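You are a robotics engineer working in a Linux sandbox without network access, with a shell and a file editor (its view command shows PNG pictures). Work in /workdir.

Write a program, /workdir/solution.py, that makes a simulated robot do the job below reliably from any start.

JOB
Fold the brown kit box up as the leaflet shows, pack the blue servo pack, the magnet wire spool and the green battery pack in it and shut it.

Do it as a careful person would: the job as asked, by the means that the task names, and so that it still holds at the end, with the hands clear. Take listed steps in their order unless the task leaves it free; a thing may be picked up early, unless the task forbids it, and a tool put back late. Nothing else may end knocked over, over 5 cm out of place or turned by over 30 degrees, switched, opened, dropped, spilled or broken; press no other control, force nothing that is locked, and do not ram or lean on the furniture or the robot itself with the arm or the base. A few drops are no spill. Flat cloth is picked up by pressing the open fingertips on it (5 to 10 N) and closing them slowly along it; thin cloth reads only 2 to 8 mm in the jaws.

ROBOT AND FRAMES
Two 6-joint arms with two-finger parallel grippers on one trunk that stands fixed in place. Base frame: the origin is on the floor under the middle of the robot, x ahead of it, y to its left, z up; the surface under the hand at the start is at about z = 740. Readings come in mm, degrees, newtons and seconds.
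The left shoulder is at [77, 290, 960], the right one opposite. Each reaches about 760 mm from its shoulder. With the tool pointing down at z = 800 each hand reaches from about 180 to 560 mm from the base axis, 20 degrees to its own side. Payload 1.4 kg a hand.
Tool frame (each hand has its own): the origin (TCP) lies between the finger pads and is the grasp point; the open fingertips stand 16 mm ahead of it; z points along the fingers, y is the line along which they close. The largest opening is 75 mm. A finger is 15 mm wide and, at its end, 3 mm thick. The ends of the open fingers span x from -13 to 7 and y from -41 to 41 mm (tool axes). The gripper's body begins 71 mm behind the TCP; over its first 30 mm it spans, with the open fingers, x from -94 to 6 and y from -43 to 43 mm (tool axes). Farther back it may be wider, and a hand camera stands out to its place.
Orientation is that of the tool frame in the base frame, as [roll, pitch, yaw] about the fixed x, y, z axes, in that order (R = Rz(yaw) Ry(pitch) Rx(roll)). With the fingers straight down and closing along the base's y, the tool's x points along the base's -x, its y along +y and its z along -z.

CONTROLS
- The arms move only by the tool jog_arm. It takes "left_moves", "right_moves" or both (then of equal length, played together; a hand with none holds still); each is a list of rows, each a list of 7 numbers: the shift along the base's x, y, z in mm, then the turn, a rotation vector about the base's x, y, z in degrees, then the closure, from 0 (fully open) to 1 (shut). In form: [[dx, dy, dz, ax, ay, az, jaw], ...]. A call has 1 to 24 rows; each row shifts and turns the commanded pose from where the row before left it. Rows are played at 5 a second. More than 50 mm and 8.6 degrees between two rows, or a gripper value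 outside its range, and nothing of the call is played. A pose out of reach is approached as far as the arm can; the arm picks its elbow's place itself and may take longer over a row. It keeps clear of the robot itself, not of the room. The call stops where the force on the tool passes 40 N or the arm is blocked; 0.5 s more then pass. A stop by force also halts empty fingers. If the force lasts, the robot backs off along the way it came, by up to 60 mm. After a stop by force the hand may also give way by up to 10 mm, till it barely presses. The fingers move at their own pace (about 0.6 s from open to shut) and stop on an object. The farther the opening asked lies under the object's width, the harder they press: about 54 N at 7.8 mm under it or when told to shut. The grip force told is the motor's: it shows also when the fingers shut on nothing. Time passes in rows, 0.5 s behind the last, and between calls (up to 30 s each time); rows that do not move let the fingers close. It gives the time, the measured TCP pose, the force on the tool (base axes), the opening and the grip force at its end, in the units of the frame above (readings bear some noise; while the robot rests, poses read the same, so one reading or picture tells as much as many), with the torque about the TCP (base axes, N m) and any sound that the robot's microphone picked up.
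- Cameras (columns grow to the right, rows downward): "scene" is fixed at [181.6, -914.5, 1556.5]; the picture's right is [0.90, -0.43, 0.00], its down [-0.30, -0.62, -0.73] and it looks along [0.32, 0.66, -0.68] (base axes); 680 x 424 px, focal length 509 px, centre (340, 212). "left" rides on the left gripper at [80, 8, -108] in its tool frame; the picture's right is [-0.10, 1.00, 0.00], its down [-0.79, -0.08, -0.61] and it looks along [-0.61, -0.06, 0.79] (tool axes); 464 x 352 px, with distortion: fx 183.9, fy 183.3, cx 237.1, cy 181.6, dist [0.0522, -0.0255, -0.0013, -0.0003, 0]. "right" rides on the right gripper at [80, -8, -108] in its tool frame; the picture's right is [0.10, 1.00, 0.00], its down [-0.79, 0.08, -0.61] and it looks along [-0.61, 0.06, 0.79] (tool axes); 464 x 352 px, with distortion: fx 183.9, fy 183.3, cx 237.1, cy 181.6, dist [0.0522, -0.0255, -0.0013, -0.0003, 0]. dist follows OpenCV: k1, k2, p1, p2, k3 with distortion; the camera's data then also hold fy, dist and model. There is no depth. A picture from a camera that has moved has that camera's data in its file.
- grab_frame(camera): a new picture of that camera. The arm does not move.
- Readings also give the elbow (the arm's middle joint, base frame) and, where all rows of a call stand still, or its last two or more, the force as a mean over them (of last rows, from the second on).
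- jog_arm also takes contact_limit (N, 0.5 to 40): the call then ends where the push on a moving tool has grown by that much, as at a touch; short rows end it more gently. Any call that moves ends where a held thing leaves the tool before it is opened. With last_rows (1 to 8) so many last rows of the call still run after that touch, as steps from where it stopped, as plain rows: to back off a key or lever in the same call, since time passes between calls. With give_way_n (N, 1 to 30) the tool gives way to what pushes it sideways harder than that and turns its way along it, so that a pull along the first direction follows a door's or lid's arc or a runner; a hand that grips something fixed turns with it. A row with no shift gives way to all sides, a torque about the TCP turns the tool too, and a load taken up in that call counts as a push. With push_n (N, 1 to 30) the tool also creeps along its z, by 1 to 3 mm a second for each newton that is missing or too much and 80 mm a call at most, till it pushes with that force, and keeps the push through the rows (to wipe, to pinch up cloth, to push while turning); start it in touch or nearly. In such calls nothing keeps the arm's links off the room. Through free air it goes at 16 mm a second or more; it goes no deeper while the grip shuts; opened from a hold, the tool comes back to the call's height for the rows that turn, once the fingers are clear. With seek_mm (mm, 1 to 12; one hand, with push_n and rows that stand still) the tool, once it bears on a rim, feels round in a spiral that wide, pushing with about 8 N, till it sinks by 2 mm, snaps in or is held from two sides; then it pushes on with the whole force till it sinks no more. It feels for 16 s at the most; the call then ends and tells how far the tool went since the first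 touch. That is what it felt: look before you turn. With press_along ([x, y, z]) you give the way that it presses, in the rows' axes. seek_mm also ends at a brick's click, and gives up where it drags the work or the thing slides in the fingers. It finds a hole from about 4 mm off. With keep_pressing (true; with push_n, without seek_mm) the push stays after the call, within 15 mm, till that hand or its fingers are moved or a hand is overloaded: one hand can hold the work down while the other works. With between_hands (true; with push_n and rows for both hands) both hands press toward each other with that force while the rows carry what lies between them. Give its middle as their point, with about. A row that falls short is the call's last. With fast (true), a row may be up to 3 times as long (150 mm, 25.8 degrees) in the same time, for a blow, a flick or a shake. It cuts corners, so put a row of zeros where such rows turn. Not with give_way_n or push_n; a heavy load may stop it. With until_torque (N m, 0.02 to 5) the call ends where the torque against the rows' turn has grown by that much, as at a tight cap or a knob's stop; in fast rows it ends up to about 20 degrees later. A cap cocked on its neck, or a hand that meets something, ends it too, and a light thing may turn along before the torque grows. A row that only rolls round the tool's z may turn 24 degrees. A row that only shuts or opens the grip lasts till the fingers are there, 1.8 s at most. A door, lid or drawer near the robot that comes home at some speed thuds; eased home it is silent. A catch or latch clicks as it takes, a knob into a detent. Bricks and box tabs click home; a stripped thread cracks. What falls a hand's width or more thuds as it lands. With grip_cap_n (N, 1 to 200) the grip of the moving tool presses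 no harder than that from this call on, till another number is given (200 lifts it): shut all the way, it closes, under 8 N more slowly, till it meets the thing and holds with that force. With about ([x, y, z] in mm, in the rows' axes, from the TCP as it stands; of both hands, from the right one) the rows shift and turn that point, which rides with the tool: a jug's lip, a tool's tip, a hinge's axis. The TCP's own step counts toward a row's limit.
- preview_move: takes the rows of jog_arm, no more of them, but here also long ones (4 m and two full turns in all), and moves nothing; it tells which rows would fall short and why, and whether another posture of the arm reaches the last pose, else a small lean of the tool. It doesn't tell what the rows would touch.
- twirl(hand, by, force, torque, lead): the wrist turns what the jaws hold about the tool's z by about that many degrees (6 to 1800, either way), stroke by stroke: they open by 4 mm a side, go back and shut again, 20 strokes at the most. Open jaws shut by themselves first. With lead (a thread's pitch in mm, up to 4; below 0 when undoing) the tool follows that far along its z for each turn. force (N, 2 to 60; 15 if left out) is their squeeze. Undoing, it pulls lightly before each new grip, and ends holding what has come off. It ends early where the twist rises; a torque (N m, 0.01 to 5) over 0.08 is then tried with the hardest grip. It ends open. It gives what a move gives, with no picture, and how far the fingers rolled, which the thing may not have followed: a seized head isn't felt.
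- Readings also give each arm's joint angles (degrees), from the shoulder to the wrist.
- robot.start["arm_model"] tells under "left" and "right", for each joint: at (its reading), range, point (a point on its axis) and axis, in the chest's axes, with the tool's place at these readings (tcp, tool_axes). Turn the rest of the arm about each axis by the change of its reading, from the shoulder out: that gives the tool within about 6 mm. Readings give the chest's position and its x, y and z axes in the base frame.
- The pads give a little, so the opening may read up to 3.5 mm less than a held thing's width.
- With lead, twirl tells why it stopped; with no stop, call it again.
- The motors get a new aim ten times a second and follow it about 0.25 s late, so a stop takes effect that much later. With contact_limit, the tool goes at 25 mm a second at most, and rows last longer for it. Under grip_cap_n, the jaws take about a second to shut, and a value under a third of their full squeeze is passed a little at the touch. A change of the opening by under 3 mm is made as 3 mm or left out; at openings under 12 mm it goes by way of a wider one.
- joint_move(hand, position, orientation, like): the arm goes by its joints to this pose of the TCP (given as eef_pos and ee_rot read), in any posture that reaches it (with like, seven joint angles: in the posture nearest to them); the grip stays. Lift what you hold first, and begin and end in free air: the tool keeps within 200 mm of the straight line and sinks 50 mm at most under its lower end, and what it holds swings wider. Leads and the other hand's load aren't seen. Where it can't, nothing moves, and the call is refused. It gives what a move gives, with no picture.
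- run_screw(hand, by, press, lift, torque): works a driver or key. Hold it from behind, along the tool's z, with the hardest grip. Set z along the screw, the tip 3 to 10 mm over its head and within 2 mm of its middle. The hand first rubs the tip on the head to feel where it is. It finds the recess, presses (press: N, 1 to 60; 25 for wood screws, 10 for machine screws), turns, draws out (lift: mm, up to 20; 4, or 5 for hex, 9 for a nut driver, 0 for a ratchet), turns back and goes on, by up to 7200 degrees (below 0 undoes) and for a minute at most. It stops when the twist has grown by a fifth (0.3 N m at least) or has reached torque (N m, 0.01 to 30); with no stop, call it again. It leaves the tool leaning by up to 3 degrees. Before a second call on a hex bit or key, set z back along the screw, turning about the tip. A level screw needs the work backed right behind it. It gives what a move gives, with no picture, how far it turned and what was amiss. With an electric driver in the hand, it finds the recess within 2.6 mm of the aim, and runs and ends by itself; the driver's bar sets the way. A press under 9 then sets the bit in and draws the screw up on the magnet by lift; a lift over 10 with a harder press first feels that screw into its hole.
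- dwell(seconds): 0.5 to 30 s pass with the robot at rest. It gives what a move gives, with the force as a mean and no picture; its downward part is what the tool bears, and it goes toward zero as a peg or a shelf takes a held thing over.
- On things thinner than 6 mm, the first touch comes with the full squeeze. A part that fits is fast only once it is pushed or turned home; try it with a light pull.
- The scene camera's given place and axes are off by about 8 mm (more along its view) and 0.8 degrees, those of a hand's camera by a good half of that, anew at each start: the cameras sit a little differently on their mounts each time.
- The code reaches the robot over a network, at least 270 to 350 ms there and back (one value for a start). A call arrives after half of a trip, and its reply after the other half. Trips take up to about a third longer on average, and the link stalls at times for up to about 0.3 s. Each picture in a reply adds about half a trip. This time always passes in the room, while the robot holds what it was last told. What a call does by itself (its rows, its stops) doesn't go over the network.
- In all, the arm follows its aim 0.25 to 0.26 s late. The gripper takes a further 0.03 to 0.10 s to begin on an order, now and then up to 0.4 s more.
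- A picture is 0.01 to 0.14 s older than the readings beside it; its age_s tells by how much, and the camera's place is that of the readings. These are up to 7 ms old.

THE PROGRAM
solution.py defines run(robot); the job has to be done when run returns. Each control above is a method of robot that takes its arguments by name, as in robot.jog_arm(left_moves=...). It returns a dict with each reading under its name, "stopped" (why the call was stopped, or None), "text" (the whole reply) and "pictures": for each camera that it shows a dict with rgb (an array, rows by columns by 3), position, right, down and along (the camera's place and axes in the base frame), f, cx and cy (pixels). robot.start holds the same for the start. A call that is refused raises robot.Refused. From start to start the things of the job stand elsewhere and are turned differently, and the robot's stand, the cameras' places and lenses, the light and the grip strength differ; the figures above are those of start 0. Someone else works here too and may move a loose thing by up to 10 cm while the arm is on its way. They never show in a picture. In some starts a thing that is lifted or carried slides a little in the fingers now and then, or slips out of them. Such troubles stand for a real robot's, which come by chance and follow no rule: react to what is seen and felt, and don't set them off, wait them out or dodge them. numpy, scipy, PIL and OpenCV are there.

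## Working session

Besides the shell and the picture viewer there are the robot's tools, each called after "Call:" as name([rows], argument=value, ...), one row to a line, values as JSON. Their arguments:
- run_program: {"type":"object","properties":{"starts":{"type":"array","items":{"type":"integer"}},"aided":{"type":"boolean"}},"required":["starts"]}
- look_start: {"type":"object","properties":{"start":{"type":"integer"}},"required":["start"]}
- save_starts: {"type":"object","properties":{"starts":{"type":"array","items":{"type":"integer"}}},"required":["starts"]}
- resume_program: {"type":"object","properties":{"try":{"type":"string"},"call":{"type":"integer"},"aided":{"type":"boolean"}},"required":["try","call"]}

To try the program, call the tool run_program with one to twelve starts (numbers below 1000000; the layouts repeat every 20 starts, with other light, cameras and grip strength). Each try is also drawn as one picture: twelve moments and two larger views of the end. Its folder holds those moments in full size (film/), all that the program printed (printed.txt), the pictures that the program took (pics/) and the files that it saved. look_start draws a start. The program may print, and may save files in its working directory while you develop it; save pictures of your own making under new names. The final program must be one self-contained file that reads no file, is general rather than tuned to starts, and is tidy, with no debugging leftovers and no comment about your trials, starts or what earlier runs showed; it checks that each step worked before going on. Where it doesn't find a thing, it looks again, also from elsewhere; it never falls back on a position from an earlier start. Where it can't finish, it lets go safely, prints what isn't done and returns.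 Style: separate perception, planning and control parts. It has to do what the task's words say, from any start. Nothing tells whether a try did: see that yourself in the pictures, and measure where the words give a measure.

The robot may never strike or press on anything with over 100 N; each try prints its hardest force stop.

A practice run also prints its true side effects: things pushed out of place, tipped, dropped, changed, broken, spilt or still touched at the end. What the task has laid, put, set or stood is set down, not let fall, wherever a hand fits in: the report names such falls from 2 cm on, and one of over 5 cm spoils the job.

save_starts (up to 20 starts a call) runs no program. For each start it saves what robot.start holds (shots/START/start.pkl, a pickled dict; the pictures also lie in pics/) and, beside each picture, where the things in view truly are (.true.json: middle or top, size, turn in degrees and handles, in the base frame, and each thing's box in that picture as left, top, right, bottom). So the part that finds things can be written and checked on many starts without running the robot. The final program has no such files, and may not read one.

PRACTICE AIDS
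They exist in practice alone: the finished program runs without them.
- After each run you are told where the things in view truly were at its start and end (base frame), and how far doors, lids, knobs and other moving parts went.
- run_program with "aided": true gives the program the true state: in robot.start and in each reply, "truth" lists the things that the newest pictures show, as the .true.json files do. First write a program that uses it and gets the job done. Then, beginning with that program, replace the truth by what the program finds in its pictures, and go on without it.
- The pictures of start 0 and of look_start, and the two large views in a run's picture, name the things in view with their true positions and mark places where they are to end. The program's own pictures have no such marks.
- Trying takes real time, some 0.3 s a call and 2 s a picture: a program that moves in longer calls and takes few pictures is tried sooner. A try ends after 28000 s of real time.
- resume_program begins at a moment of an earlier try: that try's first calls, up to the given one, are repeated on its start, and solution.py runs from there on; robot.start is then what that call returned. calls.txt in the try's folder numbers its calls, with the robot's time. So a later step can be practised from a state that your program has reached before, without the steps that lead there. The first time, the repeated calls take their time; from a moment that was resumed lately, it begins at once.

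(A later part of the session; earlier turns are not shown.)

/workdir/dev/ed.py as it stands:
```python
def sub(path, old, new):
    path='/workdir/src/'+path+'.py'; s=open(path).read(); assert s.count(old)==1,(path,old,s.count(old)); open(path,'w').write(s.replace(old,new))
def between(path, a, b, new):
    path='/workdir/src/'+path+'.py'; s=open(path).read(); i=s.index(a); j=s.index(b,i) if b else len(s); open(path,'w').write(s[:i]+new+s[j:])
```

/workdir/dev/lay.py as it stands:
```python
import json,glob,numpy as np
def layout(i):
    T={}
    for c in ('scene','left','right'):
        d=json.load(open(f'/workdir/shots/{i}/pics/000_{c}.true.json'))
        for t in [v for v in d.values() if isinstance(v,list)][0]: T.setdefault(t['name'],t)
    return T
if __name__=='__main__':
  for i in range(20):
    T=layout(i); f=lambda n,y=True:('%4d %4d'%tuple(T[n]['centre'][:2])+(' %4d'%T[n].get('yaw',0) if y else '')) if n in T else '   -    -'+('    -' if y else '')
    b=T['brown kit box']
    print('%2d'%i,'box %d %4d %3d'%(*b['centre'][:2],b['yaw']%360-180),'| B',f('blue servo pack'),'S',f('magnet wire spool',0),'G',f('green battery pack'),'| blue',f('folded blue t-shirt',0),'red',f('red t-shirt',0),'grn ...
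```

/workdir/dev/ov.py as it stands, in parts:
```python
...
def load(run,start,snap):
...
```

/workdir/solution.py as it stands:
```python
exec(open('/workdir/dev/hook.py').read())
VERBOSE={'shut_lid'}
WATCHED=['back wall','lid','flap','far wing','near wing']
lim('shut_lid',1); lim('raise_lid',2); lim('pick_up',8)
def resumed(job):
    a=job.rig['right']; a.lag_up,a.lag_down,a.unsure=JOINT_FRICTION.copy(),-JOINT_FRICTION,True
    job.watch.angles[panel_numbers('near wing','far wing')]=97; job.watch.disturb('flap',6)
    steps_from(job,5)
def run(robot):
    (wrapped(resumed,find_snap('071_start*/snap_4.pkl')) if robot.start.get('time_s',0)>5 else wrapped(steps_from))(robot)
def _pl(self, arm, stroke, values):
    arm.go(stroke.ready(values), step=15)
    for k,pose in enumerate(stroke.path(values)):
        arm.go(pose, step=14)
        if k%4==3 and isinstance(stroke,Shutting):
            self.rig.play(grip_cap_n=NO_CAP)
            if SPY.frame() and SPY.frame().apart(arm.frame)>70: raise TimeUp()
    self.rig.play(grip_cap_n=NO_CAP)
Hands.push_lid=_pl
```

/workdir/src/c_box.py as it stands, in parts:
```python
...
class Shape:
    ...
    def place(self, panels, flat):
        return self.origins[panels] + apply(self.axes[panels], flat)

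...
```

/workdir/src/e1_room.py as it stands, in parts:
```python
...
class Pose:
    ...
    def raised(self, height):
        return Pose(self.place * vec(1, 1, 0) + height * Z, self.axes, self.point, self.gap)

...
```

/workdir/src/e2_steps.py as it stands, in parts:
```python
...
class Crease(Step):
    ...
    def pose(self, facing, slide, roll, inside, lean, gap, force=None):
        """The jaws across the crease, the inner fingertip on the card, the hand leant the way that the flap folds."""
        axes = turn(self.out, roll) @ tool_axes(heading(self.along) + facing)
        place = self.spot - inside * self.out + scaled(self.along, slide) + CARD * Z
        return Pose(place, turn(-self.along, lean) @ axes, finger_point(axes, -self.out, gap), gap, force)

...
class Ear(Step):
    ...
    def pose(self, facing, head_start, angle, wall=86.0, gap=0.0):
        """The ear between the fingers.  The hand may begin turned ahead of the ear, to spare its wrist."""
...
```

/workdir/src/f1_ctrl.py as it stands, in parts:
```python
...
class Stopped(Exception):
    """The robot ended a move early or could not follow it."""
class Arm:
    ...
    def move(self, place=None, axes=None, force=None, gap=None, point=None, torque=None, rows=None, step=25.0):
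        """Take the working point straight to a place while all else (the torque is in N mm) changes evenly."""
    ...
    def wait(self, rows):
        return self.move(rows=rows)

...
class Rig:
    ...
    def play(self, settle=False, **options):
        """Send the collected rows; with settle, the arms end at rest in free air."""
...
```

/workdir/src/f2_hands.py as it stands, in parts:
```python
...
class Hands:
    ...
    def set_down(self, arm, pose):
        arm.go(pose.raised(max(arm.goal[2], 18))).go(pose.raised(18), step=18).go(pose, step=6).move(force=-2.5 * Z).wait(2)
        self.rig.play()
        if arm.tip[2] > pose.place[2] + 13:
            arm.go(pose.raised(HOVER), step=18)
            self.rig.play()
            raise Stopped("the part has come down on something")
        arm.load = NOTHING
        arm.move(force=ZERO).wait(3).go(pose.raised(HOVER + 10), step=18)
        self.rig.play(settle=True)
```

```bash
cd /workdir; cat > /tmp/e2.py <<'EOF'
exec(open('/workdir/dev/ed.py').read())
sub('f2_hands','''.move(force=-2.5 * Z).wait(2)
        self.rig.play()
''','''.move(force=-2.5 * Z).wait(2)
        self.rig.play()
        if arm.tip[2] > pose.place[2] + 13:
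            arm.go(pose.raised(HOVER), step=18)
            self.rig.play()
            raise Stopped("the part has come down on something")
''')
EOF
python /tmp/e2.py; cat dev/dry.py; time python dev/dry.py "[12,15]" | tail; for n in 12 15; do awk '/snapshot 4/,0' /tmp/dry/$n/out.txt | grep -v " see \| parts " | cut -c1-150; done
```

```text
"""dry run of solution.py on an ideal fake robot with a crude renderer: catches exceptions, and shows the plans"""
import sys,pickle,os,numpy as np
sys.path.insert(0,'/workdir/dev')
from lay import layout
G={}; exec(open('/workdir/solution.py').read(),G); globals().update({k:v for k,v in G.items() if k[0]!='_'})
class Fake:
    class Refused(Exception): pass
    def __init__(s,i):
        s.start=pickle.load(open(f'/workdir/shots/{i}/start.pkl','rb')); s.r={k:v for k,v in s.start.items() if k not in('arm_model','pictures')}; s.r['stopped']=None; s.r['time_s']=0
    def jog_arm(s,left_moves=None,right_moves=None,**kw):
        for h,m in (('left',left_moves),('right',right_moves)):
            for row in m or []:
                assert np.isfinite(row).all() and norm(row[:3])<=50 and norm(row[3:6])<=8.6 and 0<=row[6]<=1
                p,a=read_pose(s.r,h); s.r[h+'_eef_pos']=list(p+row[:3]); s.r[h+'_ee_rot']=list(Rotation.from_matrix(turn(row[3:6])@a).as_euler('xyz',degrees=True)); s.r[h+'_gripper_width']=max(75*(1-row[6]),WIDTH[0])
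        s.r['time_s']+=.2*len(left_moves or right_moves)+.9
        return dict(s.r)
    def joint_move(s,hand,position,orientation): s.r[hand+'_eef_pos']=position; s.r[hand+'_ee_rot']=orientation; return dict(s.r)
    def grab_frame(s,camera): s.r['time_s']+=.6; return dict(pictures={camera:s.start['pictures'][camera]})
    def dwell(s,seconds): return dict(s.r)
WIDTH=[2]
def fake_survey(w,scene,pictures):
    T=layout(I); b=T['brown kit box']; w.frame=Frame(vec(*b['centre'][:2],740),wrap(b['yaw']+180))
    w.places={p:Frame(vec(*T[p.name]['centre'][:2],740),T[p.name].get('yaw',0)) for p in PARTS}
    rx,ry=RED[I]; x,y=CELLS[...,0],CELLS[...,1]
    w.clutter=[Slab((x<rx-155)|(np.hypot(x-rx,y-ry)<100)|(np.hypot(x-rx-258,y-ry-13)<105)|((y<ry-657)&(x>rx-62)),CLUTTER_HEIGHT)]
    for h in HANDS: w.latest[h]=pictures[h][0].tint(Palette.learn(pictures[h]))
    return True
def fake_see(w,hand):
    if w.other_cases: w.angles,w.doubts=max(map(w.folds,({},*w.other_cases)),key=lambda c:c[0].sum()); w.other_cases=[]
    for k in np.flatnonzero(w.doubts>KNOWN): w.angles[k]+=FIX.get(PANEL_NAMES[k],0)*(w.angles[k]>20)
    w.doubts=np.minimum(w.doubts,2); w.drift=2; return w.frame
FIX={'far side':3,'near side':3,'far wing':3,'near wing':3,**{e.panel:1 for e in EARS}}
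RED={0:(295,352),1:(295,301),2:(345,402),3:(295,352),4:(295,301),5:(345,352),6:(345,301),7:(295,301),8:(295,402),9:(395,401),10:(395,302),11:(345,402),12:(295,402),13:(395,402),14:(295,452),15:(345,352),16:(345,452),17:(345,402),18:(295,251),19:(345,452)}
Watch.survey=fake_survey; Watch.see_box=fake_see; Watch.see_parts=lambda w,h,ps:{p:w.place_of(p) for p in ps}
_pu=Hands.pick_up
def pu(h,arm,part,pose,span):
    WIDTH[0]=span; r=_pu(h,arm,part,pose,span); WIDTH[0]=2; return r
Hands.pick_up=pu
_tf=Hands.tuck_front
def tf(*a):
    WIDTH[0]=8; r=_tf(*a); WIDTH[0]=2; return r
Hands.tuck_front=tf
os.makedirs('/tmp/dry',exist_ok=True); so=sys.stdout
for I in eval(sys.argv[1]) if sys.argv[1:] else [15]:
    os.makedirs('/tmp/dry/%d'%I,exist_ok=True); os.chdir('/tmp/dry/%d'%I); G['run'](Fake(I)); sys.stdout=so
    L=open('out.txt').read().splitlines(); print(I,' | '.join(re.sub(r'station \S+ -> | \d+s$','',l.split(' ',1)[1]) for l in L if any(k in l for k in('station','ABORT','STOP','FAILED','end ',)) or (' room ' in l and float(l.split(' room ')[1].split()[0])<8))+'  t='+L[-1].split()[0])
    if any('CRASH' in l for l in L): print('\n'.join(L[-7:])); break
12 (368,70,-2) 9>17 | (348,58,-16) -14>14 | (378,93,-7) -12>23 | (295,116,25) -42>20 | (285,11,15) -13>24 | PICK_UP blue servo pack l [180, 180] 29 0 0 0 0 1 room 7 44 | SET_DOWN  l [180, 180] 29 0 0 0 0 1 room 7 | PICK_UP green battery pack r [0, 0] -5 1 1 1 -1 0 room 5 32 | SET_DOWN  r [0, 0] -5 1 1 1 -1 0 room 5 | end  cpu 38  t=318/867
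15 (392,3,-15) -60>21 | (389,43,-13) -15>24 | (301,68,14) -45>20 | (290,-20,1) -1>24 | PICK_UP green battery pack r [180, 0] -3 1 -1 -1 1 -1 room 5 32 | SET_DOWN  r [180, 0] -3 1 -1 -1 1 -1 room 5 | FAILED shutting the lid enough | end  cpu 77  t=310/859
244/670 == snapshot 4
244/670 station (378,93,-7) -> (295,116,25) -42>20 2s
246/678 TOW  l ['far side', (90.0), 180] -0 0 room 24
250/694 PRESS_DOWN  l 20 19 2 5 16 2 room 12
252/700 LIFT_LID  r 0 -6 -13 room 24
258/718 RAISE_LID  r 0 2 -6 room 24
261/730 station (295,116,25) -> (285,11,15) -13>24 1s
265/741 TOW  l ['far side', (90.0), 180] -0 0 room 24
268/751 == snapshot 5
269/754 PICK_UP blue servo pack l [180, 180] 29 0 0 0 0 1 room 7 44
273/763 SET_DOWN  l [180, 180] 29 0 0 0 0 1 room 7
275/769 == snapshot 6
277/778 PICK_UP magnet wire spool l [0, 0] 28 -0 77 -0 0 12 room 24 48
281/787 SET_DOWN  l [0, 0] 28 -0 77 -0 0 12 room 24
283/793 == snapshot 7
286/804 PICK_UP green battery pack r [0, 0] -5 1 1 1 -1 0 room 5 32
290/815 SET_DOWN  r [0, 0] -5 1 1 1 -1 0 room 5
292/821 == snapshot 8
295/828 SHUT_LID  r 0 -2 -2 room 24
296/830     r g[  -2. -194.  168.] e[-1.  4.  3.] F[-1.  0.  0.] w56/56 
297/832     r g[  -2. -145.  192.] e[-1.  4.  1.] F[-1.  0.  0.] w56/56 
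298/834     r g[ -2. -91. 202.] e[-2.  2. -5.] F[-1.  0.  0.] w56/56 
299/836     r g[ -2. -38. 198.] e[ -3.  -1. -11.] F[-1.  0.  0.] w56/56 
300/837     r g[ -2.   5. 181.] e[ -4.  -4. -12.] F[-1.  0.  0.] w56/56 
301/839     r g[ -2.  30. 162.] e[ -4.  -7. -13.] F[-1.  0.  0.] w56/56 
302/842     r g[ -2. -13. 126.] e[-1.  2. -0.] F[-1.  0.  0.] w70/70 
303/843     r g[ -2.  53. 152.] e[-2. -3. -7.] F[-1.  0.  0.] w70/70 
304/844     r g[ -2.  57. 135.] e[-2. -0. -3.] F[-1.  0.  0.] w66/66 
305/845     r g[ -2.  58. 121.] e[-1.  1. -2.] F[-1.  0.  0.] w61/61 
306/847     r g[ -2.  58. 108.] e[-1.  1. -1.] F[-1.  0.  0.] w56/56 
307/848     r g[-2. 56. 97.] e[-1.  1. -1.] F[-1.  0.  0.] w52/52 
308/849     r g[-2. 54. 88.] e[-1.  1. -1.] F[-1.  0.  0.] w49/49 
309/851     r g[-2. 53. 80.] e[-1.  0. -1.] F[-1.  0.  0.] w46/46 
310/852     r g[-2. 53. 72.] e[-1.  0. -0.] F[-1.  0.  0.] w45/45 
311/853     r g[-2. 55. 65.] e[-1.  0. -0.] F[-1.  0.  0.] w45/45 
312/854     r g[-2. 58. 58.] e[-1.  0. -0.] F[-1.  0.  0.] w45/45 
313/856     r g[-2. 61. 54.] e[-1.  1. -0.] F[-1.  0.  0.] w47/47 
314/859     r g[-2. 22. 52.] e[ -6.  -5. -13.] F[-1.  0.  0.] w60/60 
315/861     r g[-2. 22. 52.] e[ -9.  -5. -24.] F[-1.  0.  0.] w60/60 
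316/864     r g[ -2. -29. 205.] e[-1. -0.  0.] F[-1.  0.  0.] w56/56 
316/864 == snapshot 9
318/867 end  cpu 38
245/676 == snapshot 4
245/676 station (389,43,-13) -> (301,68,14) -45>20 2s
247/683 TOW  l ['front wall', (90.0), 180] -0 0 room 24
251/695 PRESS_DOWN  l 20 19 -5 2 16 10 room 12
253/700 LIFT_LID  r 0 -3 -12 room 24
259/719 RAISE_LID  r 0 0 -7 room 24
262/730 station (301,68,14) -> (290,-20,1) -1>24 1s
266/742 TOW  l ['far side', (90.0), 180] -0 0 room 24
268/750 == snapshot 5
269/755 PICK_UP blue servo pack l [270, 270] 28 0 -0 -2 -5 -2 room 24 66
273/763 SET_DOWN  l [270, 270] 28 0 -0 -2 -5 -2 room 24
276/773 PICK_UP blue servo pack l [0, 0] -2 1 -0 0 2 -2 room 8 44
280/782 SET_DOWN  l [0, 0] -2 1 -0 0 2 -2 room 8
282/788 == snapshot 6
284/797 PICK_UP magnet wire spool r [0, 0] 35 2 5 1 -1 34 room 14 48
288/806 SET_DOWN  r [0, 0] 35 2 5 1 -1 34 room 14
290/812 == snapshot 7
291/815 PICK_UP green battery pack r [180, 180] 25 -0 2 6 1 14 room 24 32
295/823 SET_DOWN  r [180, 180] 25 -0 2 6 1 14 room 24
298/831 PICK_UP green battery pack r [180, 0] -3 1 -1 -1 1 -1 room 5 32
302/841 SET_DOWN  r [180, 0] -3 1 -1 -1 1 -1 room 5
304/847 == snapshot 8
307/855 FAILED shutting the lid enough
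307/855 LETGO
308/857 == snapshot 9
310/859 end  cpu 77
real	1m16.657s
user	1m15.345s
sys	0m1.502s
```

```bash
cd /workdir; sed -i "s/os.makedirs('\/tmp\/dry\/%d'%I,exist_ok=True);/G['NT'].clear(); os.makedirs('\/tmp\/dry\/%d'%I,exist_ok=True);/" dev/dry.py; (nice python dev/dry.py "[0,1,2,3,4,5,6,7,8,9,10,11,13,14,16,17,18,19]" > /tmp/dry_all.txt 2>&1 &)
```

```text
(no output)
```

Call:
resume_program(try="071_start12", call=404, aided=true)

```text
start 12: the program ran to its end; ended at 1179 s after 113 calls; force stops 0; side effects: none; picture: runs/077_start12/film.png
truly, at the start (base frame, mm): brown kit box middle [298.0, 78.0, 741.0], turned -145.0 degrees; blue servo pack middle [551.0, 172.0, 752.0], turned 88.0 degrees; brown kit box inside top [299.0, 77.0, 743.0], turned -145.0 degrees; magnet wire spool middle [535.0, 24.0, 751.0], turned -67.0 degrees; green battery pack middle [553.0, -116.0, 751.0], turned 123.0 degrees; brown kit box right back ear middle [266.0, -65.0, 741.0], turned to 0.0 degrees (shut 90.0, open 0.0); brown kit box right lid wing middle [330.0, -139.0, 741.0], turned to 0.0 degrees (shut 90.0, open 0.0); brown kit box right side middle [209.0, 16.0, 741.0], turned to -0.0 degrees (shut 90.0, open 0.0); brown kit box back wall middle [355.0, -3.0, 741.0], turned to -0.0 degrees (shut 90.0, open 0.0); brown kit box lid middle [409.0, -80.0, 741.0], turned to 0.0 degrees (shut 90.0, open 0.0); brown kit box front wall middle [241.0, 160.0, 741.0], turned to -0.0 degrees (shut 90.0, open 0.0); brown kit box wall top middle [225.0, 183.0, 741.0], turned to -0.0 degrees (shut 90.0, open 0.0); brown kit box left front ear middle [329.0, 223.0, 741.0], turned to -0.0 degrees (shut 90.0, open 0.0); brown kit box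 inner wall middle [209.0, 205.0, 741.0], turned to 0.0 degrees (shut 90.0, open 0.0); brown kit box left side middle [387.0, 140.0, 741.0], turned to -0.0 degrees (shut 90.0, open 0.0); brown kit box right front ear middle [151.0, 99.0, 741.0], turned to -0.0 degrees (shut 90.0, open 0.0)
truly, at the end (base frame, mm): brown kit box middle [340.0, 46.0, 741.0], turned -159.0 degrees; blue servo pack middle [323.0, 7.0, 755.0], turned 22.0 degrees; magnet wire spool middle [370.0, 54.0, 754.0], turned -95.0 degrees; green battery pack middle [301.0, 62.0, 754.0], turned -159.0 degrees; folded blue t-shirt middle [346.0, -350.0, 771.0], turned -89.0 degrees; red t-shirt middle [295.0, 402.0, 775.0], its own corners (two of the hem, then the upper outer ends) [[249.0, 396.0, 743.0], [290.0, 389.0, 741.0], [341.0, 333.0, 741.0], [275.0, 504.0, 741.0]], the middle of its top edge [348.0, 416.0, 747.0], 20% lying open; folded blue t-shirt middle [349.0, -346.0, 750.0], turned -91.0 degrees; brown kit box inner wall middle [315.0, 109.0, 767.0], turned to 92.9 degrees (shut 90.0, open 0.0); brown kit box right lid wing middle [297.0, -57.0, 850.0], turned to 96.7 degrees (shut 90.0, open 0.0); blue tray middle [279.0, -570.0, 757.0], turned -90.0 degrees; green t-shirt middle [553.0, 415.0, 775.0], its own corners (two of the hem, then the upper outer ends) [[598.0, 420.0, 743.0], [557.0, 427.0, 741.0], [507.0, 487.0, 741.0], [573.0, 313.0, 741.0]], the middle of its top edge [499.0, 401.0, 747.0], 20% lying open; brown kit box lid middle [376.0, -46.0, 848.0], turned to 45.5 degrees (shut 90.0, open 0.0); brown kit box lid flap middle [367.0, -23.0, 926.0], turned to 59.7 degrees (shut 90.0, open 0.0); yellow tray middle [482.0, -570.0, 755.0], turned -90.0 degrees; brown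 kit box right back ear middle [313.0, -43.0, 766.0], turned to 86.2 degrees (shut 90.0, open 0.0); brown kit box left side middle [418.0, 77.0, 766.0], turned to 89.0 degrees (shut 90.0, open 0.0)
truly, parts that move: brown kit box right back ear turns from 90 (shut) to 0 (open) degrees: 0 at the start, 0 to 90 on the way, 86.2 at the end; brown kit box right lid wing turns from 90 (shut) to 0 (open) degrees: 0 at the start, 0 to 97.2 on the way, 96.7 at the end; brown kit box right side turns from 90 (shut) to 0 (open) degrees: -0 at the start, -0 to 89 on the way, 89 at the end; brown kit box back wall turns from 90 (shut) to 0 (open) degrees: -0 at the start, -0 to 90.5 on the way, 50 at the end; brown kit box lid turns from 90 (shut) to 0 (open) degrees: 0 at the start, -0.4 to 77.8 on the way, 45.5 at the end; brown kit box front wall turns from 90 (shut) to 0 (open) degrees: -0 at the start, -0 to 89.4 on the way, 89.4 at the end; brown kit box wall top turns from 90 (shut) to 0 (open) degrees: -0 at the start, -0 to 86.7 on the way, 86.3 at the end; brown kit box left front ear turns from 90 (shut) to 0 (open) degrees: -0 at the start, -0 to -0 on the way, -0 at the end
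```

```bash
cd /workdir; cut -c1-170 runs/077_start12/out.txt; cat /tmp/dry_all.txt | cut -c1-420
```

```text
snap /workdir/runs/071_start12/snap_4.pkl 0.4161245154965741 ['stopped', 'text', 'time_s', 'left_eef_pos', 'left_ee_rot', 'left_contact_force', 'left_ft_torque', 'left_gr
404/926 station (317,229,11) -> (318,47,21) -43>16 2s
406/932  see l m0.96/81 (316,229,11) z+0 T(323,232,12) flap 40(6)
406/932 TOW  l ['far side', (90.0), 180] -0 0 room 24
410/946  see l m0.98/115 (317,46,21) z+3 T(327,51,22) flap 40(6)
412/951  see l m0.95/121 (318,47,21) z+2 T(327,51,22) flap 37(4)
412/951 PRESS_DOWN  l 20 19 -7 -3 15 11 room 13
416/958  see r m0.88/88 (319,45,21) z+1 T(329,52,22) flap 33/31(3)
416/958 LIFT_LID  r 0 -3 -6 room 24
422/974  see r m0.80/89 (321,46,23) z-1 T(328,53,21) bw 19/20(2) flap 59/59(3)
424/980  see r m0.51/50 NONE T(329,52,21) 
426/984  see r m0.70/114 (323,48,20) z+10 T(329,52,21) 
428/988  see r m0.50/52 NONE T(330,52,21) 
428/988 RAISE_LID  r 0 -3 -9 room 24
432/1000  see r m0.75/66 NONE T(331,52,21) bw 34/36(10)
434/1005  see r m0.41/51 NONE T(332,52,21) bw 34/36(10)
436/1010  see r m0.76/75 (322,37,26) z+2 T(332,52,21) bw 33/36(2)
438/1017 == snapshot 5
441/1026  parts l gree - T(555,-120,129) magn - T(606,-34,-57) blue (544,164,88) T(551,172,88)
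441/1026 PICK_UP blue servo pack l [180, 0] 0 1 -0 0 2 -0 room 14 44
446/1036  see l m0.90/152 (327,48,21) z+3 T(336,53,21) 
447/1038 SET_DOWN  l [180, 0] 0 1 -0 0 2 -0 room 14
450/1044  parts l blue (-31,-28,-180)in T(-29,-30,0)
450/1044 == snapshot 6
452/1048  parts l gree (551,-131,-51) T(555,-120,129) magn (602,-43,-82) T(606,-34,-57)
455/1057  parts r gree (545,-125,-52) T(555,-120,129) magn (601,-34,59) T(606,-34,-57)
455/1057 PICK_UP magnet wire spool r [0, 0] 41 -0 143 -1 1 3 room 24 48
460/1068  see r m0.75/70 (328,51,20) z+7 T(336,53,21) 
460/1068 SET_DOWN  r [0, 0] 41 -0 143 -1 1 3 room 24
463/1075  parts r magn (40,-0,3)in T(32,-4,-116)
463/1075 == snapshot 7
465/1080  parts r gree (549,-133,-54) T(555,-120,129)
465/1080 PICK_UP green battery pack r [0, 0] 6 -3 1 -0 -1 -1 room 6 32
471/1094  see r m0.97/123 (327,51,20) z+2 T(336,53,21) 
471/1094 SET_DOWN  r [0, 0] 6 -3 1 -0 -1 -1 room 6
474/1100  parts r gree (-32,25,-1)in T(-30,29,-181)
474/1100 == snapshot 8
476/1103  see r m0.98/127 (327,54,20) z+2 T(336,53,21) 
478/1107  see r m0.93/106 (323,48,20) z-0 T(336,53,21) 
479/1109 SHUT_LID  r 0 -14 -12 room 24
480/1111     r g[ -14. -202.  161.] e[-3.  1.  3.] F[ 6. -4.  1.] w56/56 flap=62 nwg=97 fwg=97 bw=46
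481/1113     r g[ -14. -155.  187.] e[-1.  2.  4.] F[ 4. -2.  0.] w56/56 flap=62 lid=3 nwg=97 fwg=97 bw=60
482/1115     r g[ -14. -102.  200.] e[-3.  3.  1.] F[ 6. -2.  1.] w56/56 flap=69 lid=6 nwg=97 fwg=97 bw=72
483/1116     r g[-14. -49. 198.] e[-3.  2. -4.] F[ 3. -0.  1.] w56/56 flap=80 lid=8 nwg=97 fwg=97 bw=84
484/1118     r g[-14.  -4. 185.] e[-7. -1. -7.] F[-5. -2.  1.] w56/56 flap=86 lid=16 nwg=97 fwg=97 bw=90
485/1120     r g[-14.  30. 161.] e[-6. -3. -8.] F[-4. -3.  2.] w56/56 flap=85 lid=33 nwg=97 fwg=97 bw=90
486/1122     r g[-14. -13. 126.] e[-5. -3. -2.] F[6. 1. 0.] w70/70 flap=60 lid=42 nwg=97 fwg=97 bw=90
487/1124     r g[-14.  52. 150.] e[-6. -2. -5.] F[-5. -3.  1.] w70/69 flap=60 lid=44 nwg=97 fwg=97 bw=90
488/1125     r g[-14.  57. 135.] e[-5.  1. -2.] F[-4. -3.  0.] w67/66 flap=64 lid=49 nwg=97 fwg=97 bw=90
489/1127     r g[-14.  58. 121.] e[-3.  2. -0.] F[-5. -3.  0.] w60/61 flap=71 lid=53 nwg=97 fwg=97 bw=90
490/1128     r g[-14.  58. 108.] e[-2.  4.  1.] F[-5. -4.  0.] w57/56 flap=75 lid=58 nwg=97 fwg=97 bw=90
491/1130     r g[-14.  56.  97.] e[-2.  7.  0.] F[-5. -4.  1.] w52/52 flap=78 lid=64 nwg=97 fwg=97 bw=89
492/1131     r g[-14.  54.  88.] e[-3.  4.  0.] F[-5. -5.  0.] w50/49 flap=83 lid=72 nwg=97 fwg=97 bw=85
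493/1132     r g[-14.  53.  80.] e[-3.  3.  1.] F[-4. -4.  1.] w47/46 flap=85 lid=74 nwg=97 fwg=97 bw=85
494/1134     r g[-14.  53.  72.] e[-3. -2.  0.] F[-6. -5.  1.] w44/45 flap=89 lid=77 nwg=97 fwg=97 bw=86
495/1135     r g[-14.  55.  65.] e[-3. -3.  6.] F[-4. -5.  3.] w44/45 flap=89 lid=77 nwg=97 fwg=97 bw=86
496/1136     r g[-14.  58.  58.] e[-2. -5. 12.] F[-5. -5.  5.] w44/45 flap=89 lid=77 nwg=97 fwg=97 bw=86
497/1138     r g[-14.  58.  58.] e[-2. -4. 12.] F[-3. -3.  6.] w44/45 flap=89 lid=77 nwg=97 fwg=97 bw=86
498/1139     r g[-14.  58.  58.] e[-2. -4. 11.] F[-0. -1.  8.] w44/45 flap=89 lid=77 nwg=97 fwg=97 bw=86
499/1140     r g[-14.  61.  54.] e[-2. -6. 11.] F[-4. -4.  9.] w47/47 flap=90 lid=78 nwg=97 fwg=97 bw=86
500/1141     r g[-14.  61.  54.] e[-3. -5. 11.] F[-5. -4. 10.] w47/47 flap=90 lid=78 nwg=97 fwg=97 bw=86
501/1143     r g[-14.  61.  54.] e[-3. -5. 11.] F[ 1.  2. 12.] w47/47 flap=90 lid=78 nwg=97 fwg=97 bw=86
502/1146     r g[-14.  22.  52.] e[ -3. -13.  27.] F[-1. -2. 21.] w60/60 flap=90 lid=78 nwg=97 fwg=97 bw=86
503/1147     r g[-14.  22.  52.] e[ -4. -12.  26.] F[-0. -2. 26.] w60/60 flap=90 lid=78 nwg=97 fwg=97 bw=86
504/1151     r g[-14. -28. 204.] e[-2.  1. -0.] F[ 5.  0. -1.] w57/56 flap=60 lid=51 nwg=97 fwg=97 bw=59
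505/1151  see r m0.95/118 (333,47,20) z+1 T(340,46,21) bw 56/59(2) lid 54/51(2) flap 55/60(3)
507/1157  see r m0.59/92 NONE T(340,46,21) lid 54/46(2)
509/1162  see r m0.88/60 (329,44,20) z+1 T(340,46,21) lid 54/46(2)
511/1166  see r m0.69/123 (330,46,20) z+2 T(340,46,21) lid 54/46(2)
513/1170  see r m0.80/97 (334,42,20) z+5 T(340,46,21) 
514/1172 FAILED shutting the lid enough
514/1172 LETGO
515/1175 == snapshot 9
517/1178 end wt=86 fw=89 iw=93 nwg=97 lid=46 flap=60 cpu 26
```

```bash
cd /workdir; python dev/rp.py 77 12 479 504 bw,lid,flap 2>&1 | cut -c1-150; python dev/rp.py 77 12 pics 422 424 426 428 432 434; cat /tmp/dry_all.txt | cut -c1-300
```

```text
479 r n3 [-35 -318 122][-34 -275 158] z[12 39] w56/56 G0 F[4 -3 -1] (336,53,21) flap=59 lid=-0 bw=34  
480 r n8 [-33 -238 130][-32 -196 166] z[13 39] w56/56 G0 F[6 -4 1] (336,53,22) flap=62 lid=1 bw=46  
481 r n4 [-29 -190 157][-28 -148 193] z[13 39] w56/56 G0 F[4 -2 0] (336,53,22) flap=62 lid=3 bw=60  
482 r n4 [-27 -137 167][-27 -95 203] z[12 39] w56/56 G0 F[6 -2 1] (336,53,21) flap=69 lid=6 bw=72  
483 r n4 [-26 -86 160][-26 -43 196] z[12 39] w56/56 G0 F[3 -0 1] (336,53,21) flap=80 lid=8 bw=84  
484 r n4 [-29 -46 149][-29 0 180] z[11 33] w56/56 G0 F[-5 -2 1] (336,53,21) flap=86 lid=16 bw=90  
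485 r n4 [-28 -21 135][-28 31 156] z[11 21] w56/56 G1 F[-4 -3 2] (336,53,21) flap=85 lid=33 bw=90  
486 r n9 [-27 -13 126][-26 48 161] z[12 29] w70/70 G0 F[6 1 0] (336,54,21) flap=60 lid=42 bw=90  
487 r n2 [-28 -10 120][-27 54 148] z[11 23] w70/69 G0 F[-5 -3 1] (336,54,21) flap=60 lid=44 bw=90  
488 r n2 [-27 -2 117][-26 62 135] z[12 15] w67/66 G0 F[-4 -3 0] (336,54,21) flap=64 lid=49 bw=90  
489 r n2 [-26 4 114][-25 63 123] z[12 8] w60/61 G0 F[-5 -3 0] (336,54,21) flap=71 lid=53 bw=90  
490 r n2 [-25 8 111][-24 65 112] z[12 1] w57/56 G0 F[-5 -4 0] (336,54,21) flap=75 lid=58 bw=90  
491 r n2 [-24 14 104][-24 66 100] z[12 -4] w52/52 G1 F[-5 -4 1] (336,54,21) flap=78 lid=64 bw=89  
492 r n2 [-25 14 98][-24 62 90] z[12 -10] w50/49 G0 F[-5 -5 0] (336,54,21) flap=83 lid=72 bw=85  
493 r n2 [-25 17 94][-24 62 83] z[11 -13] w47/46 G1 F[-4 -4 1] (337,52,21) flap=85 lid=74 bw=85  
494 r n2 [-26 22 88][-24 64 75] z[11 -16] w44/45 G1 F[-6 -5 1] (340,45,22) flap=89 lid=77 bw=86  
495 r n2 [-25 23 87][-24 65 74] z[11 -18] w44/45 G1 F[-4 -5 3] (340,45,22) flap=89 lid=77 bw=86  
496 r n2 [-24 25 87][-23 66 72] z[11 -19] w44/45 G2 F[-5 -5 5] (340,45,22) flap=89 lid=77 bw=86  
497 r n2 [-24 25 87][-23 67 72] z[11 -19] w44/45 G2 F[-3 -3 6] (340,45,22) flap=89 lid=77 bw=86  
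498 r n2 [-24 26 86][-23 67 72] z[11 -19] w44/45 G3 F[-0 -1 8] (340,45,22) flap=89 lid=77 bw=86  
499 r n2 [-24 25 84][-23 69 68] z[12 -20] w47/47 G1 F[-4 -4 9] (340,45,22) flap=90 lid=78 bw=86  
500 r n2 [-24 25 84][-23 70 67] z[12 -20] w47/47 G2 F[-5 -4 10] (340,45,22) flap=90 lid=78 bw=86  
501 r n2 [-24 26 84][-23 70 67] z[12 -20] w47/47 G2 F[1 2 12] (340,45,22) flap=90 lid=78 bw=86  
502 r n11 [-26 23 81][-24 83 86] z[13 5] w60/60 G1 F[-1 -2 21] (340,45,22) flap=90 lid=78 bw=86  
503 r n4 [-26 24 80][-25 84 86] z[13 5] w60/60 G1 F[-0 -2 26] (340,45,22) flap=90 lid=78 bw=86  
504 r n13 [-26 -58 170][-25 -14 206] z[13 38] w57/56 G0 F[5 0 -1] (340,46,21) flap=60 lid=51 bw=59  
```

View /workdir/view/a.png

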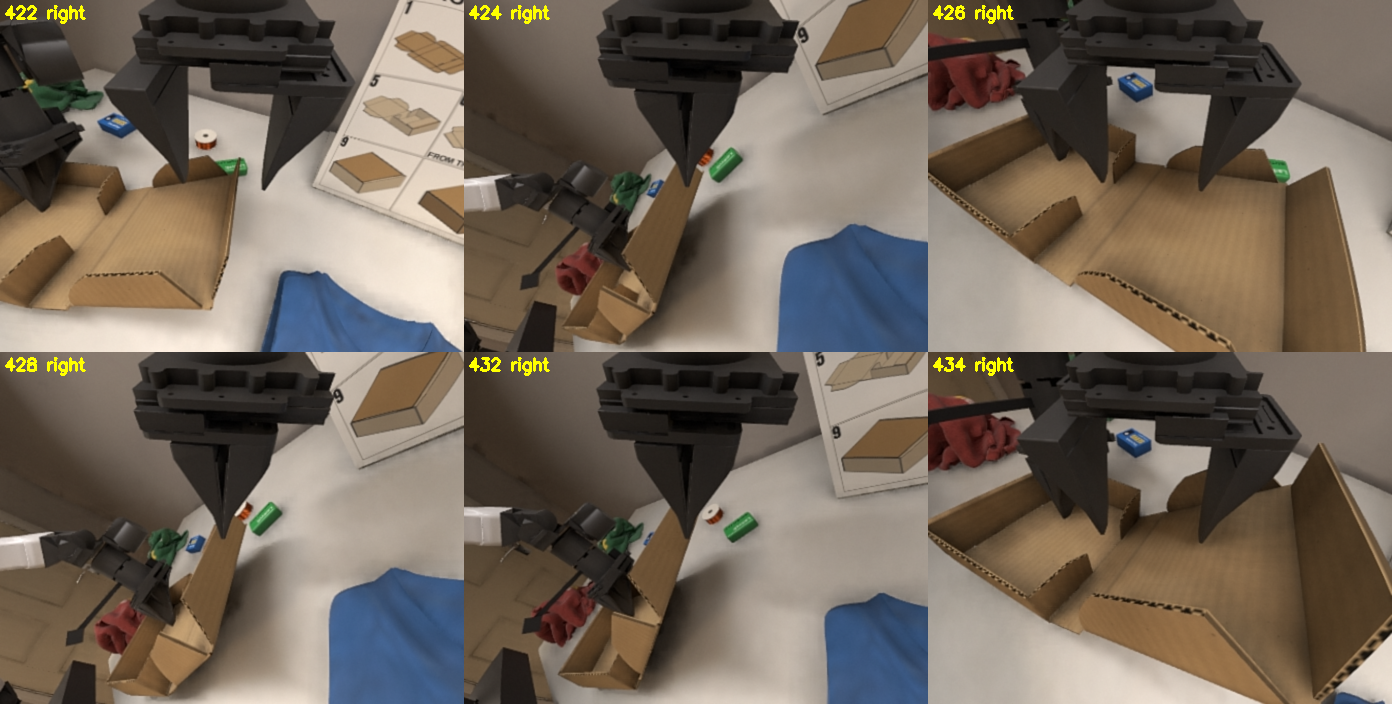

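```bash
cd /workdir; cat dev/ov.py; cat dev/data.py | head -60; cat src/d2_fit.py
```

```text
"""ov.py RUN START snap i j k: fit with the true folds, overlay"""
import sys; sys.path.insert(0,'/workdir/dev')
from data import *
def load(run,start,snap):
    d=glob.glob('/workdir/runs/%03d_start%s'%(run,start))[0]; log=pickle.load(open(d+'/log.pkl','rb'))
    base=int(open(d+'/base.txt').read()) if os.path.exists(d+'/base.txt') else 0
    st=pickle.load(open(d+'/snap_%s.pkl'%snap,'rb')); w=Watch.__new__(Watch); w.cameras={}
    for h in HANDS:
        c=w.cameras[h]=HandCamera.__new__(HandCamera); c.hand=h; c.chain=Chain(h,st['cams'][h][0]); c.mount=Eye(*st['cams'][h][1:3]); c.stated=Eye(*st['cams'][h][3:])
    w.palettes={h:Palette(**p) for h,p in st['pal'].items()}; w.latest={}; w.frame=Frame(**st['frame']); w.drift,w.angles,w.doubts=st['drift'],st['angles'],st['doubts']; w.other_cases=[]; w.places={}; w.packed={}
    T=dict(pickle.load(open(open(d+'/snapfrom.txt').read(),'rb'))['T']) if base else {}; out={}
    for i,(k,kw,r) in enumerate(log):
        T.update({tname(t['name']):t for t in r.get('truth',[])})
        if k=='grab_frame' and kw['camera']!='scene':
            b=T['floor']; out[i+base]=(kw['camera'],r['pictures'][kw['camera']],Frame(vec(*b['centre'][:2],740),wrap(b['yaw']+180)),vec(*[T.get(n,{}).get('now',0) if n!='floor' else 0 for n in PANEL_NAMES]))
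    return w,out
if __name__=='__main__':
    w,out=load(int(sys.argv[1]),sys.argv[2],sys.argv[3]); ims=[]
    for i in map(int,sys.argv[4:]):
        h,data,f,a=out[i]; p=Picture(data).tint(w.palettes[h]); w.frame=f; w.angles=a; w.doubts=np.where(np.abs(a)>3,2.,0); w.drift=12
        s=w.sight(p,w.cameras[h].eye(p),{}); ims.append(overlay(p,s.eye,s.angles,'%d m%.2f/%.0f'%(i,s.match,s.support),sc=1.1)); print(i,'%.2f'%s.match,(s.angles-a).round(0))
    grid(ims,3)
"""pictures of earlier runs with the truth"""
import glob,pickle,sys,time,os
exec(''.join(open(f).read() for f in sorted(glob.glob('/workdir/src/*.py'))))
np.set_printoptions(precision=1,suppress=True,linewidth=220)
def tname(n):
    n=n.replace('brown kit box','').strip()
    return {'':'floor','lid flap':'flap'}.get(n,n.replace('left','far').replace('right','near').replace('lid wing','wing'))
def pics(run):
    """yields dict(cam,data,state,frame,angles,fresh,T,i)"""
    log=pickle.load(open(glob.glob('/workdir/runs/'+run+'*/log.pkl')[0] if '_' not in run else '/workdir/runs/'+run+'/log.pkl','rb'))
    T={}; st=None; out=[]
    for i,(k,d,r) in enumerate(log):
        seen={tname(t['name']):t for t in r.get('truth',[])}; T.update(seen)
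        if 'left_eef_pos' in r: st=r
        for cam,data in (r.get('pictures') or {}).items():
            if st is None or 'floor' not in T: continue
            b=T['floor']; out.append(dict(cam=cam,data=data,state=st,frame=Frame(vec(*b['centre'][:2],740),wrap(b['yaw']+180)),
                angles=vec(*[T.get(n,{}).get('now',np.nan) if n!='floor' else 0 for n in PANEL_NAMES]),fresh=np.array([n in seen for n in PANEL_NAMES]),T=dict(T),i=i,run=run))
    return out
def grid(ims,cols,out='/workdir/view/a.png'):
    ims=list(ims)
    while len(ims)%cols: ims.append(np.zeros_like(ims[0]))
    cv2.imwrite(out,np.vstack([np.hstack(ims[i:i+cols]) for i in range(0,len(ims),cols)]))
def overlay(p,eye,angles,text='',flip=True,sc=1.4):
    im=cv2.resize(p.rgb[...,::-1].clip(0,255).astype(np.uint8),None,fx=sc,fy=sc,interpolation=cv2.INTER_CUBIC); e=Edges(p,eye,Shape(angles),range(15))
    for x,o,c in zip(e.pixels,e.outline,sample(p.clear,e.pixels)):
        if c>.5: cv2.circle(im,tuple(np.round(((x+.5)*sc-.5)*8).astype(int).tolist()),9,(0,0,255) if o else (255,255,0),-1,cv2.LINE_AA,3)
    if im.shape[1]/im.shape[0]<1.5: im=im[::-1,::-1].copy()
    else: im=cv2.resize(im[int(60*sc):int(320*sc),int(70*sc):int(413*sc)],(round(464*sc),round(352*sc)))
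    cv2.putText(im,text,(4,18),0,.55,(0,255,255),2); return im


# =====================================================================================================
# Perception: the box in a picture
# =====================================================================================================

KNOWN = 4.0    # a fold that is known to within this many degrees helps to place the box
STEEPEST = 102.0    # no fold comes to rest beyond this
ALL_PANELS = list(range(len(PANELS)))


class Edges:
    """The rim points of a shape that a camera sees.  Those with no card behind them make the outline."""

    def __init__(self, picture, eye, shape, panels):
        keep = np.isin(RIMS.panel, panels) & ((RIMS.crease == 0) | (np.abs(shape.angles[RIMS.crease]) > 25))
        panel, flat, crease, slot, end = RIMS.panel[keep], RIMS.place[keep], RIMS.crease[keep] > 0, RIMS.slot[keep], RIMS.slot_end[keep]
        axes, middle = shape.axes[panel], shape.place(panel, flat)
        outward, along = apply(axes, RIMS.normal[keep]), apply(axes, RIMS.along[keep])
        across = np.cross(along, middle - eye.place)
        across *= (np.sign((across * outward).sum(-1)) / norm(across))[:, None]
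        slant = (across * axes[..., 2]).sum(-1)
        face = np.sign(slant)[:, None] * CARD / 2 * Z
        behind = shape.first_hit(eye.place, shape.place(panel, flat + face) + 4 * across, panel)
        outline = (behind > 1000) & ~slot & ~end
        hidden = shape.first_hit(eye.place, middle, panel) < np.where(crease, -5, -1)
        flat = flat + face * outline[:, None]
        points = shape.place(panel, flat)
        pixels = picture.project(eye, points)
        run, aside = (picture.project(eye, points + way) - pixels for way in (along, across))
        normal = run[:, ::-1] * vec(1, -1) / np.maximum(norm(run), 1e-6)[:, None]
        scale = (aside * normal).sum(-1)
        band = 1.2 + CARD / 2 * np.abs(scale) * np.where(slot, 1, np.abs(slant) * ~crease)
        weight = np.minimum(norm(run), 1) * np.select([end, outline | slot, crease], [2.5, 1, 0.3], 0.7)
        keep = ~hidden & (outline | crease | slot | end | (behind > 6))
        self.panel, self.flat, self.points, self.across, self.pixels, self.normal, self.band, self.weight, self.outline, self.slot, self.end = (
            values[keep] for values in (panel, flat, points, across, pixels, normal * np.sign(scale)[:, None], band, weight, outline, slot, end))

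    def profiles(self, picture, offsets):
        """How well the picture shows each edge at these offsets (-1 to 1), and whether that place can be seen."""
        def at(image, beside):
            return sample(image, self.pixels[:, None] + self.normal[:, None] * (offsets + beside)[..., None])

        band, outline, slot, end = (values[:, None] for values in (self.band, self.outline, self.slot, self.end))
        border = np.maximum(at(picture.card, -1.5) - at(picture.card, 1.5),
                            (at(picture.table, 1.5) - at(picture.table, -1.5)) * at(picture.card, -2 * band))
        before, on, after = (at(picture.light, way * band) for way in (-1, 0, 1))
        on_card = np.minimum(at(picture.card, -band - 1), at(picture.card, band + 1))
        line = np.tanh((np.abs(before - on) + np.abs(after - on)) / 0.3) * on_card
        gap = np.maximum(1 - at(picture.card, 0), np.tanh(np.abs(on - (before + after) / 2) / 0.2)) * on_card
        fit = np.select([end, outline, slot], [border, border - 0.5 * at(picture.table, -3), gap],
                        line - 0.5 * (at(picture.table, -band - 2) + at(picture.table, band + 2)))
        return fit, at(picture.clear, 0)

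    def evidence(self, picture):
        fit, seen = self.profiles(picture, vec(-1, 0, 1))
        return ((fit.max(1) - 0.3) * seen[:, 1]) @ self.weight


def pose_play(eye, slide, spin, shift, tilt, pivot=None):
    """The twists of a camera that a slid box and a camera that is off its given pose can make, one per column."""
    lever = -(eye.place if pivot is None else pivot)
    return np.column_stack([np.r_[slide * X, ZERO], np.r_[slide * Y, ZERO], np.r_[ZERO, spin * Z]]
                           + [np.r_[shift * axis, ZERO] for axis in (X, Y, Z)]
                           + [np.r_[np.cross(np.radians(tilt) * axis, lever), tilt * axis] for axis in (X, Y, Z)])


@dataclass
class Sighting:
    """The camera's pose in the box frame and the folds, how far they are in doubt, and how much of the outline
    was found where it belongs."""
    eye: Eye
    play: np.ndarray
    angles: np.ndarray
    doubts: np.ndarray
    support: float = 0.0
    match: float = 0.0
    evidence: float = 0.0

    @property
    def good(self):
        return self.match > 0.6 and self.support > 12

    def doubt_at(self, point):
        """How far a point that is fixed to the camera may be off on the table."""
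        return norm((self.play[:3].T + np.cross(np.radians(self.play[3:].T), point))[:, :2].ravel())


class BoxFit:
    """Fits an expected sighting to a picture.  The unknowns count in units of their doubt: first the columns
    of the camera's play, then the folds."""

    def __init__(self, picture, expected):
        self.picture, self.expected = picture, expected
        self.free = np.flatnonzero(expected.doubts > 0.2)
        self.twists = expected.play.shape[1]
        self.loose = [k for k in self.free if expected.doubts[k] > KNOWN]
        self.steady = sorted(set(ALL_PANELS) - {k for number in self.loose for k in carried_by(number)})
        self.start = np.zeros(self.twists + len(self.free))

    def eye(self, values):
        return self.expected.eye.moved(values[..., :self.twists] @ self.expected.play.T)

    def shape(self, values):
        angles = self.expected.angles.copy()
        angles[self.free] += self.expected.doubts[self.free] * values[self.twists:]
        return Shape(angles)

    def edges(self, values, panels=ALL_PANELS):
        return Edges(self.picture, self.eye(values), self.shape(values), panels)

    def slopes(self, values, edges):
        """How far each edge moves in the picture for a unit of each unknown."""
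        moved = [self.picture.project(self.eye(step), self.shape(step).place(edges.panel, edges.flat))
                 for step in values + 0.02 * np.eye(len(values))]
        return ((moved - edges.pixels) * edges.normal).sum(-1).T / 0.02

    def align(self, values, panels, count):
        """The likeliest camera pose for the outline, found by sampling ever more narrowly."""
        picture, edges = self.picture, self.edges(values, panels)
        points, across, weight = (column[edges.outline][::2] for column in (edges.points, edges.across, edges.weight))
        side = (picture.card - 0.5 * picture.table - 0.5 * (1 - picture.card)) * picture.clear
        random = np.random.default_rng(0)
        draws = np.vstack([values[:self.twists], 1.3 * random.normal(size=(count, self.twists))])
        for spread, margin in ((0.5, 14), (0.3, 10), (0.18, 7), (0.1, 5), (0.06, 4), (0.035, 3), (0, 2.5)):
            eyes = self.eye(draws)
            inside, outside = (sample(side, picture.project(eyes, points + way * margin * across)) for way in (-1, 1))
            merit = (np.minimum(inside, 0.3) - np.maximum(outside, -0.3) + np.maximum(inside, 0) * np.maximum(-outside, 0)) @ weight
            best = draws[np.argsort(0.3 * (draws ** 2).sum(-1) - merit)[:count // 40]]
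            draws = best[random.integers(len(best), size=count // 2) // 2] + spread * random.normal(size=(count // 2, self.twists))
            draws = np.vstack([best, draws])
        return np.r_[best[0], values[self.twists:]]

    def find_folds(self, values):
        """Search each loose fold through its range, from the floor outward."""
        values = values.copy()
        for number in self.loose:
            later = {k for other in self.loose if other > number for k in carried_by(other)}
            panels = [k for k in carried_by(number) if k not in later]
            index = self.twists + list(self.free).index(number)
            angle, doubt = self.expected.angles[number], self.expected.doubts[number]
            steps = np.arange(-2.6, np.clip((STEEPEST - angle) / doubt, 0, 2.6), 2 / doubt)
            merits = [self.edges(np.where(np.arange(len(values)) == index, step, values), panels).evidence(self.picture) for step in steps]
            values[index] = steps[np.argmax(merits - 0.5 * steps ** 2)]
        return values

    def polish(self, values, panels, reaches):
        """Draw the edges onto the nearest ones in the picture."""
        for reach in reaches:
            edges = self.edges(values, panels)
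            offsets = np.arange(-reach, reach + 0.1, 0.5)
            fit, seen = edges.profiles(self.picture, offsets)
            peak = (np.maximum(fit, 0) * seen * np.exp(-0.5 * (offsets / reach) ** 2)) ** 6
            peak *= np.abs(offsets - offsets[peak.argmax(1), None]) <= 2
            offset = peak @ offsets / (peak.sum(1) + 1e-12)
            found = (fit * seen).max(1) > 0.35
            slopes, change = self.slopes(values, edges), 0 * values
            for _ in range(4):
                weight = 0.3 * edges.weight * found / (1 + ((slopes @ change - offset) / (reach / 2.5)) ** 2)
                change = np.linalg.solve(slopes.T @ (weight[:, None] * slopes) + np.eye(len(values)), slopes.T @ (weight * offset) - values)
            values = values + change
        return values

    def sighting(self, values, foreseen=False):
        """What is known at these values; if foreseen, what would be known with all edges found."""
        edges = self.edges(values)
        fit, seen = edges.profiles(self.picture, vec(-1.5, -0.75, 0, 0.75, 1.5))
        due = edges.weight * (seen.min(1) > 0.9)
        found = due * (foreseen | (fit.max(1) > 0.35))
        slopes = self.slopes(values, edges)
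        spread = np.linalg.inv(slopes.T @ (0.1 * found[:, None] * slopes) + np.eye(len(values)))
        doubts = self.expected.doubts.copy()
        doubts[self.free] *= np.sqrt(np.diag(spread)[self.twists:])
        play = self.expected.play @ np.linalg.cholesky(spread[:self.twists, :self.twists])
        support = found @ edges.outline
        return Sighting(self.eye(values), play, self.shape(values).angles, doubts, support, support / max(due @ edges.outline, 1),
                        edges.evidence(self.picture))

    def solve(self, count=600):
        """Try several ways to begin, and keep the fit that explains the picture best."""
        starts = [self.polish(self.align(self.start, self.steady, count), self.steady, (5, 3))]
        if self.loose:
            guess = self.find_folds(self.start)
            starts += [self.align(self.start, ALL_PANELS, count), self.align(guess, ALL_PANELS, count), self.polish(guess, ALL_PANELS, (7, 5))]
        fits = [self.polish(self.find_folds(values), ALL_PANELS, (5, 4, 3, 2.5)) for values in starts]
        return self.sighting(max(fits, key=lambda values: self.edges(values).evidence(self.picture) - 0.5 * values @ values))
```

```bash
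cd /workdir; python dev/ov.py 77 12 5 416 422 426 434 436 478; python - <<'EOF'
import pickle,numpy as np
np.set_printoptions(precision=0,suppress=True,linewidth=200)
for p in ('runs/071_start12/snap_4.pkl','runs/077_start12/snap_5.pkl','runs/077_start12/snap_8.pkl'):
    st=pickle.load(open('/workdir/'+p,'rb')); print(st['angles'],st['doubts'])
print({k:round(v.get('now',0)) for k,v in st['T'].items() if 'now' in v})
EOF
```

```text
416 0.88 [ 0.  0.  0.  0.  0.  0. -1. -2.  0.  2. -1.  0.  0.  0.  0.]
422 0.82 [ 0.  0.  0.  0.  0.  0.  1. -2.  0.  1. -1.  1.  0. -1.  1.]
426 0.70 [ 0. -2. -0.  0.  1.  0. -1.  1.  0.  1. -0.  3.  0. -0.  0.]
434 0.43 [ 0. -2. -0.  0. -0.  0. -2. -0.  0.  1. -0.  2.  0. -1.  2.]
436 0.78 [ 0.  1.  0. -0. -1.  0.  0. -2. -0.  1. -0.  1.  0. -0.  0.]
478 0.92 [ 0. -1. -0.  0.  1.  0.  0.  0.  0.  0.  0.  1. -0. -0. -1.]
[  0.  90.  86.  93.   0.   0.  40.  90.  90.  85. 100.  90.  90.  85. 111.] [0. 0. 0. 0. 0. 0. 2. 0. 0. 2. 2. 0. 0. 2. 2.]
[  0.  90.  86.  93.  33.   5.  58.  90.  90.  87.  97.  90.  90.  82. 102.] [0. 0. 0. 0. 2. 3. 3. 0. 0. 2. 2. 0. 0. 2. 2.]
[  0.  90.  86.  93.  31.   2.  59.  90.  90.  84.  98.  90.  90.  85. 101.] [0. 0. 0. 0. 2. 2. 3. 0. 0. 2. 2. 0. 0. 2. 2.]
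{'near back ear': 86, 'near wing': 97, 'near side': 89, 'back wall': 34, 'lid': 0, 'front wall': 89, 'wall top': 86, 'far front ear': 90, 'inner wall': 93, 'far side': 89, 'near front ear': 90, 'far back ear': 85, 'far wing': 97, 'flap': 59}
```

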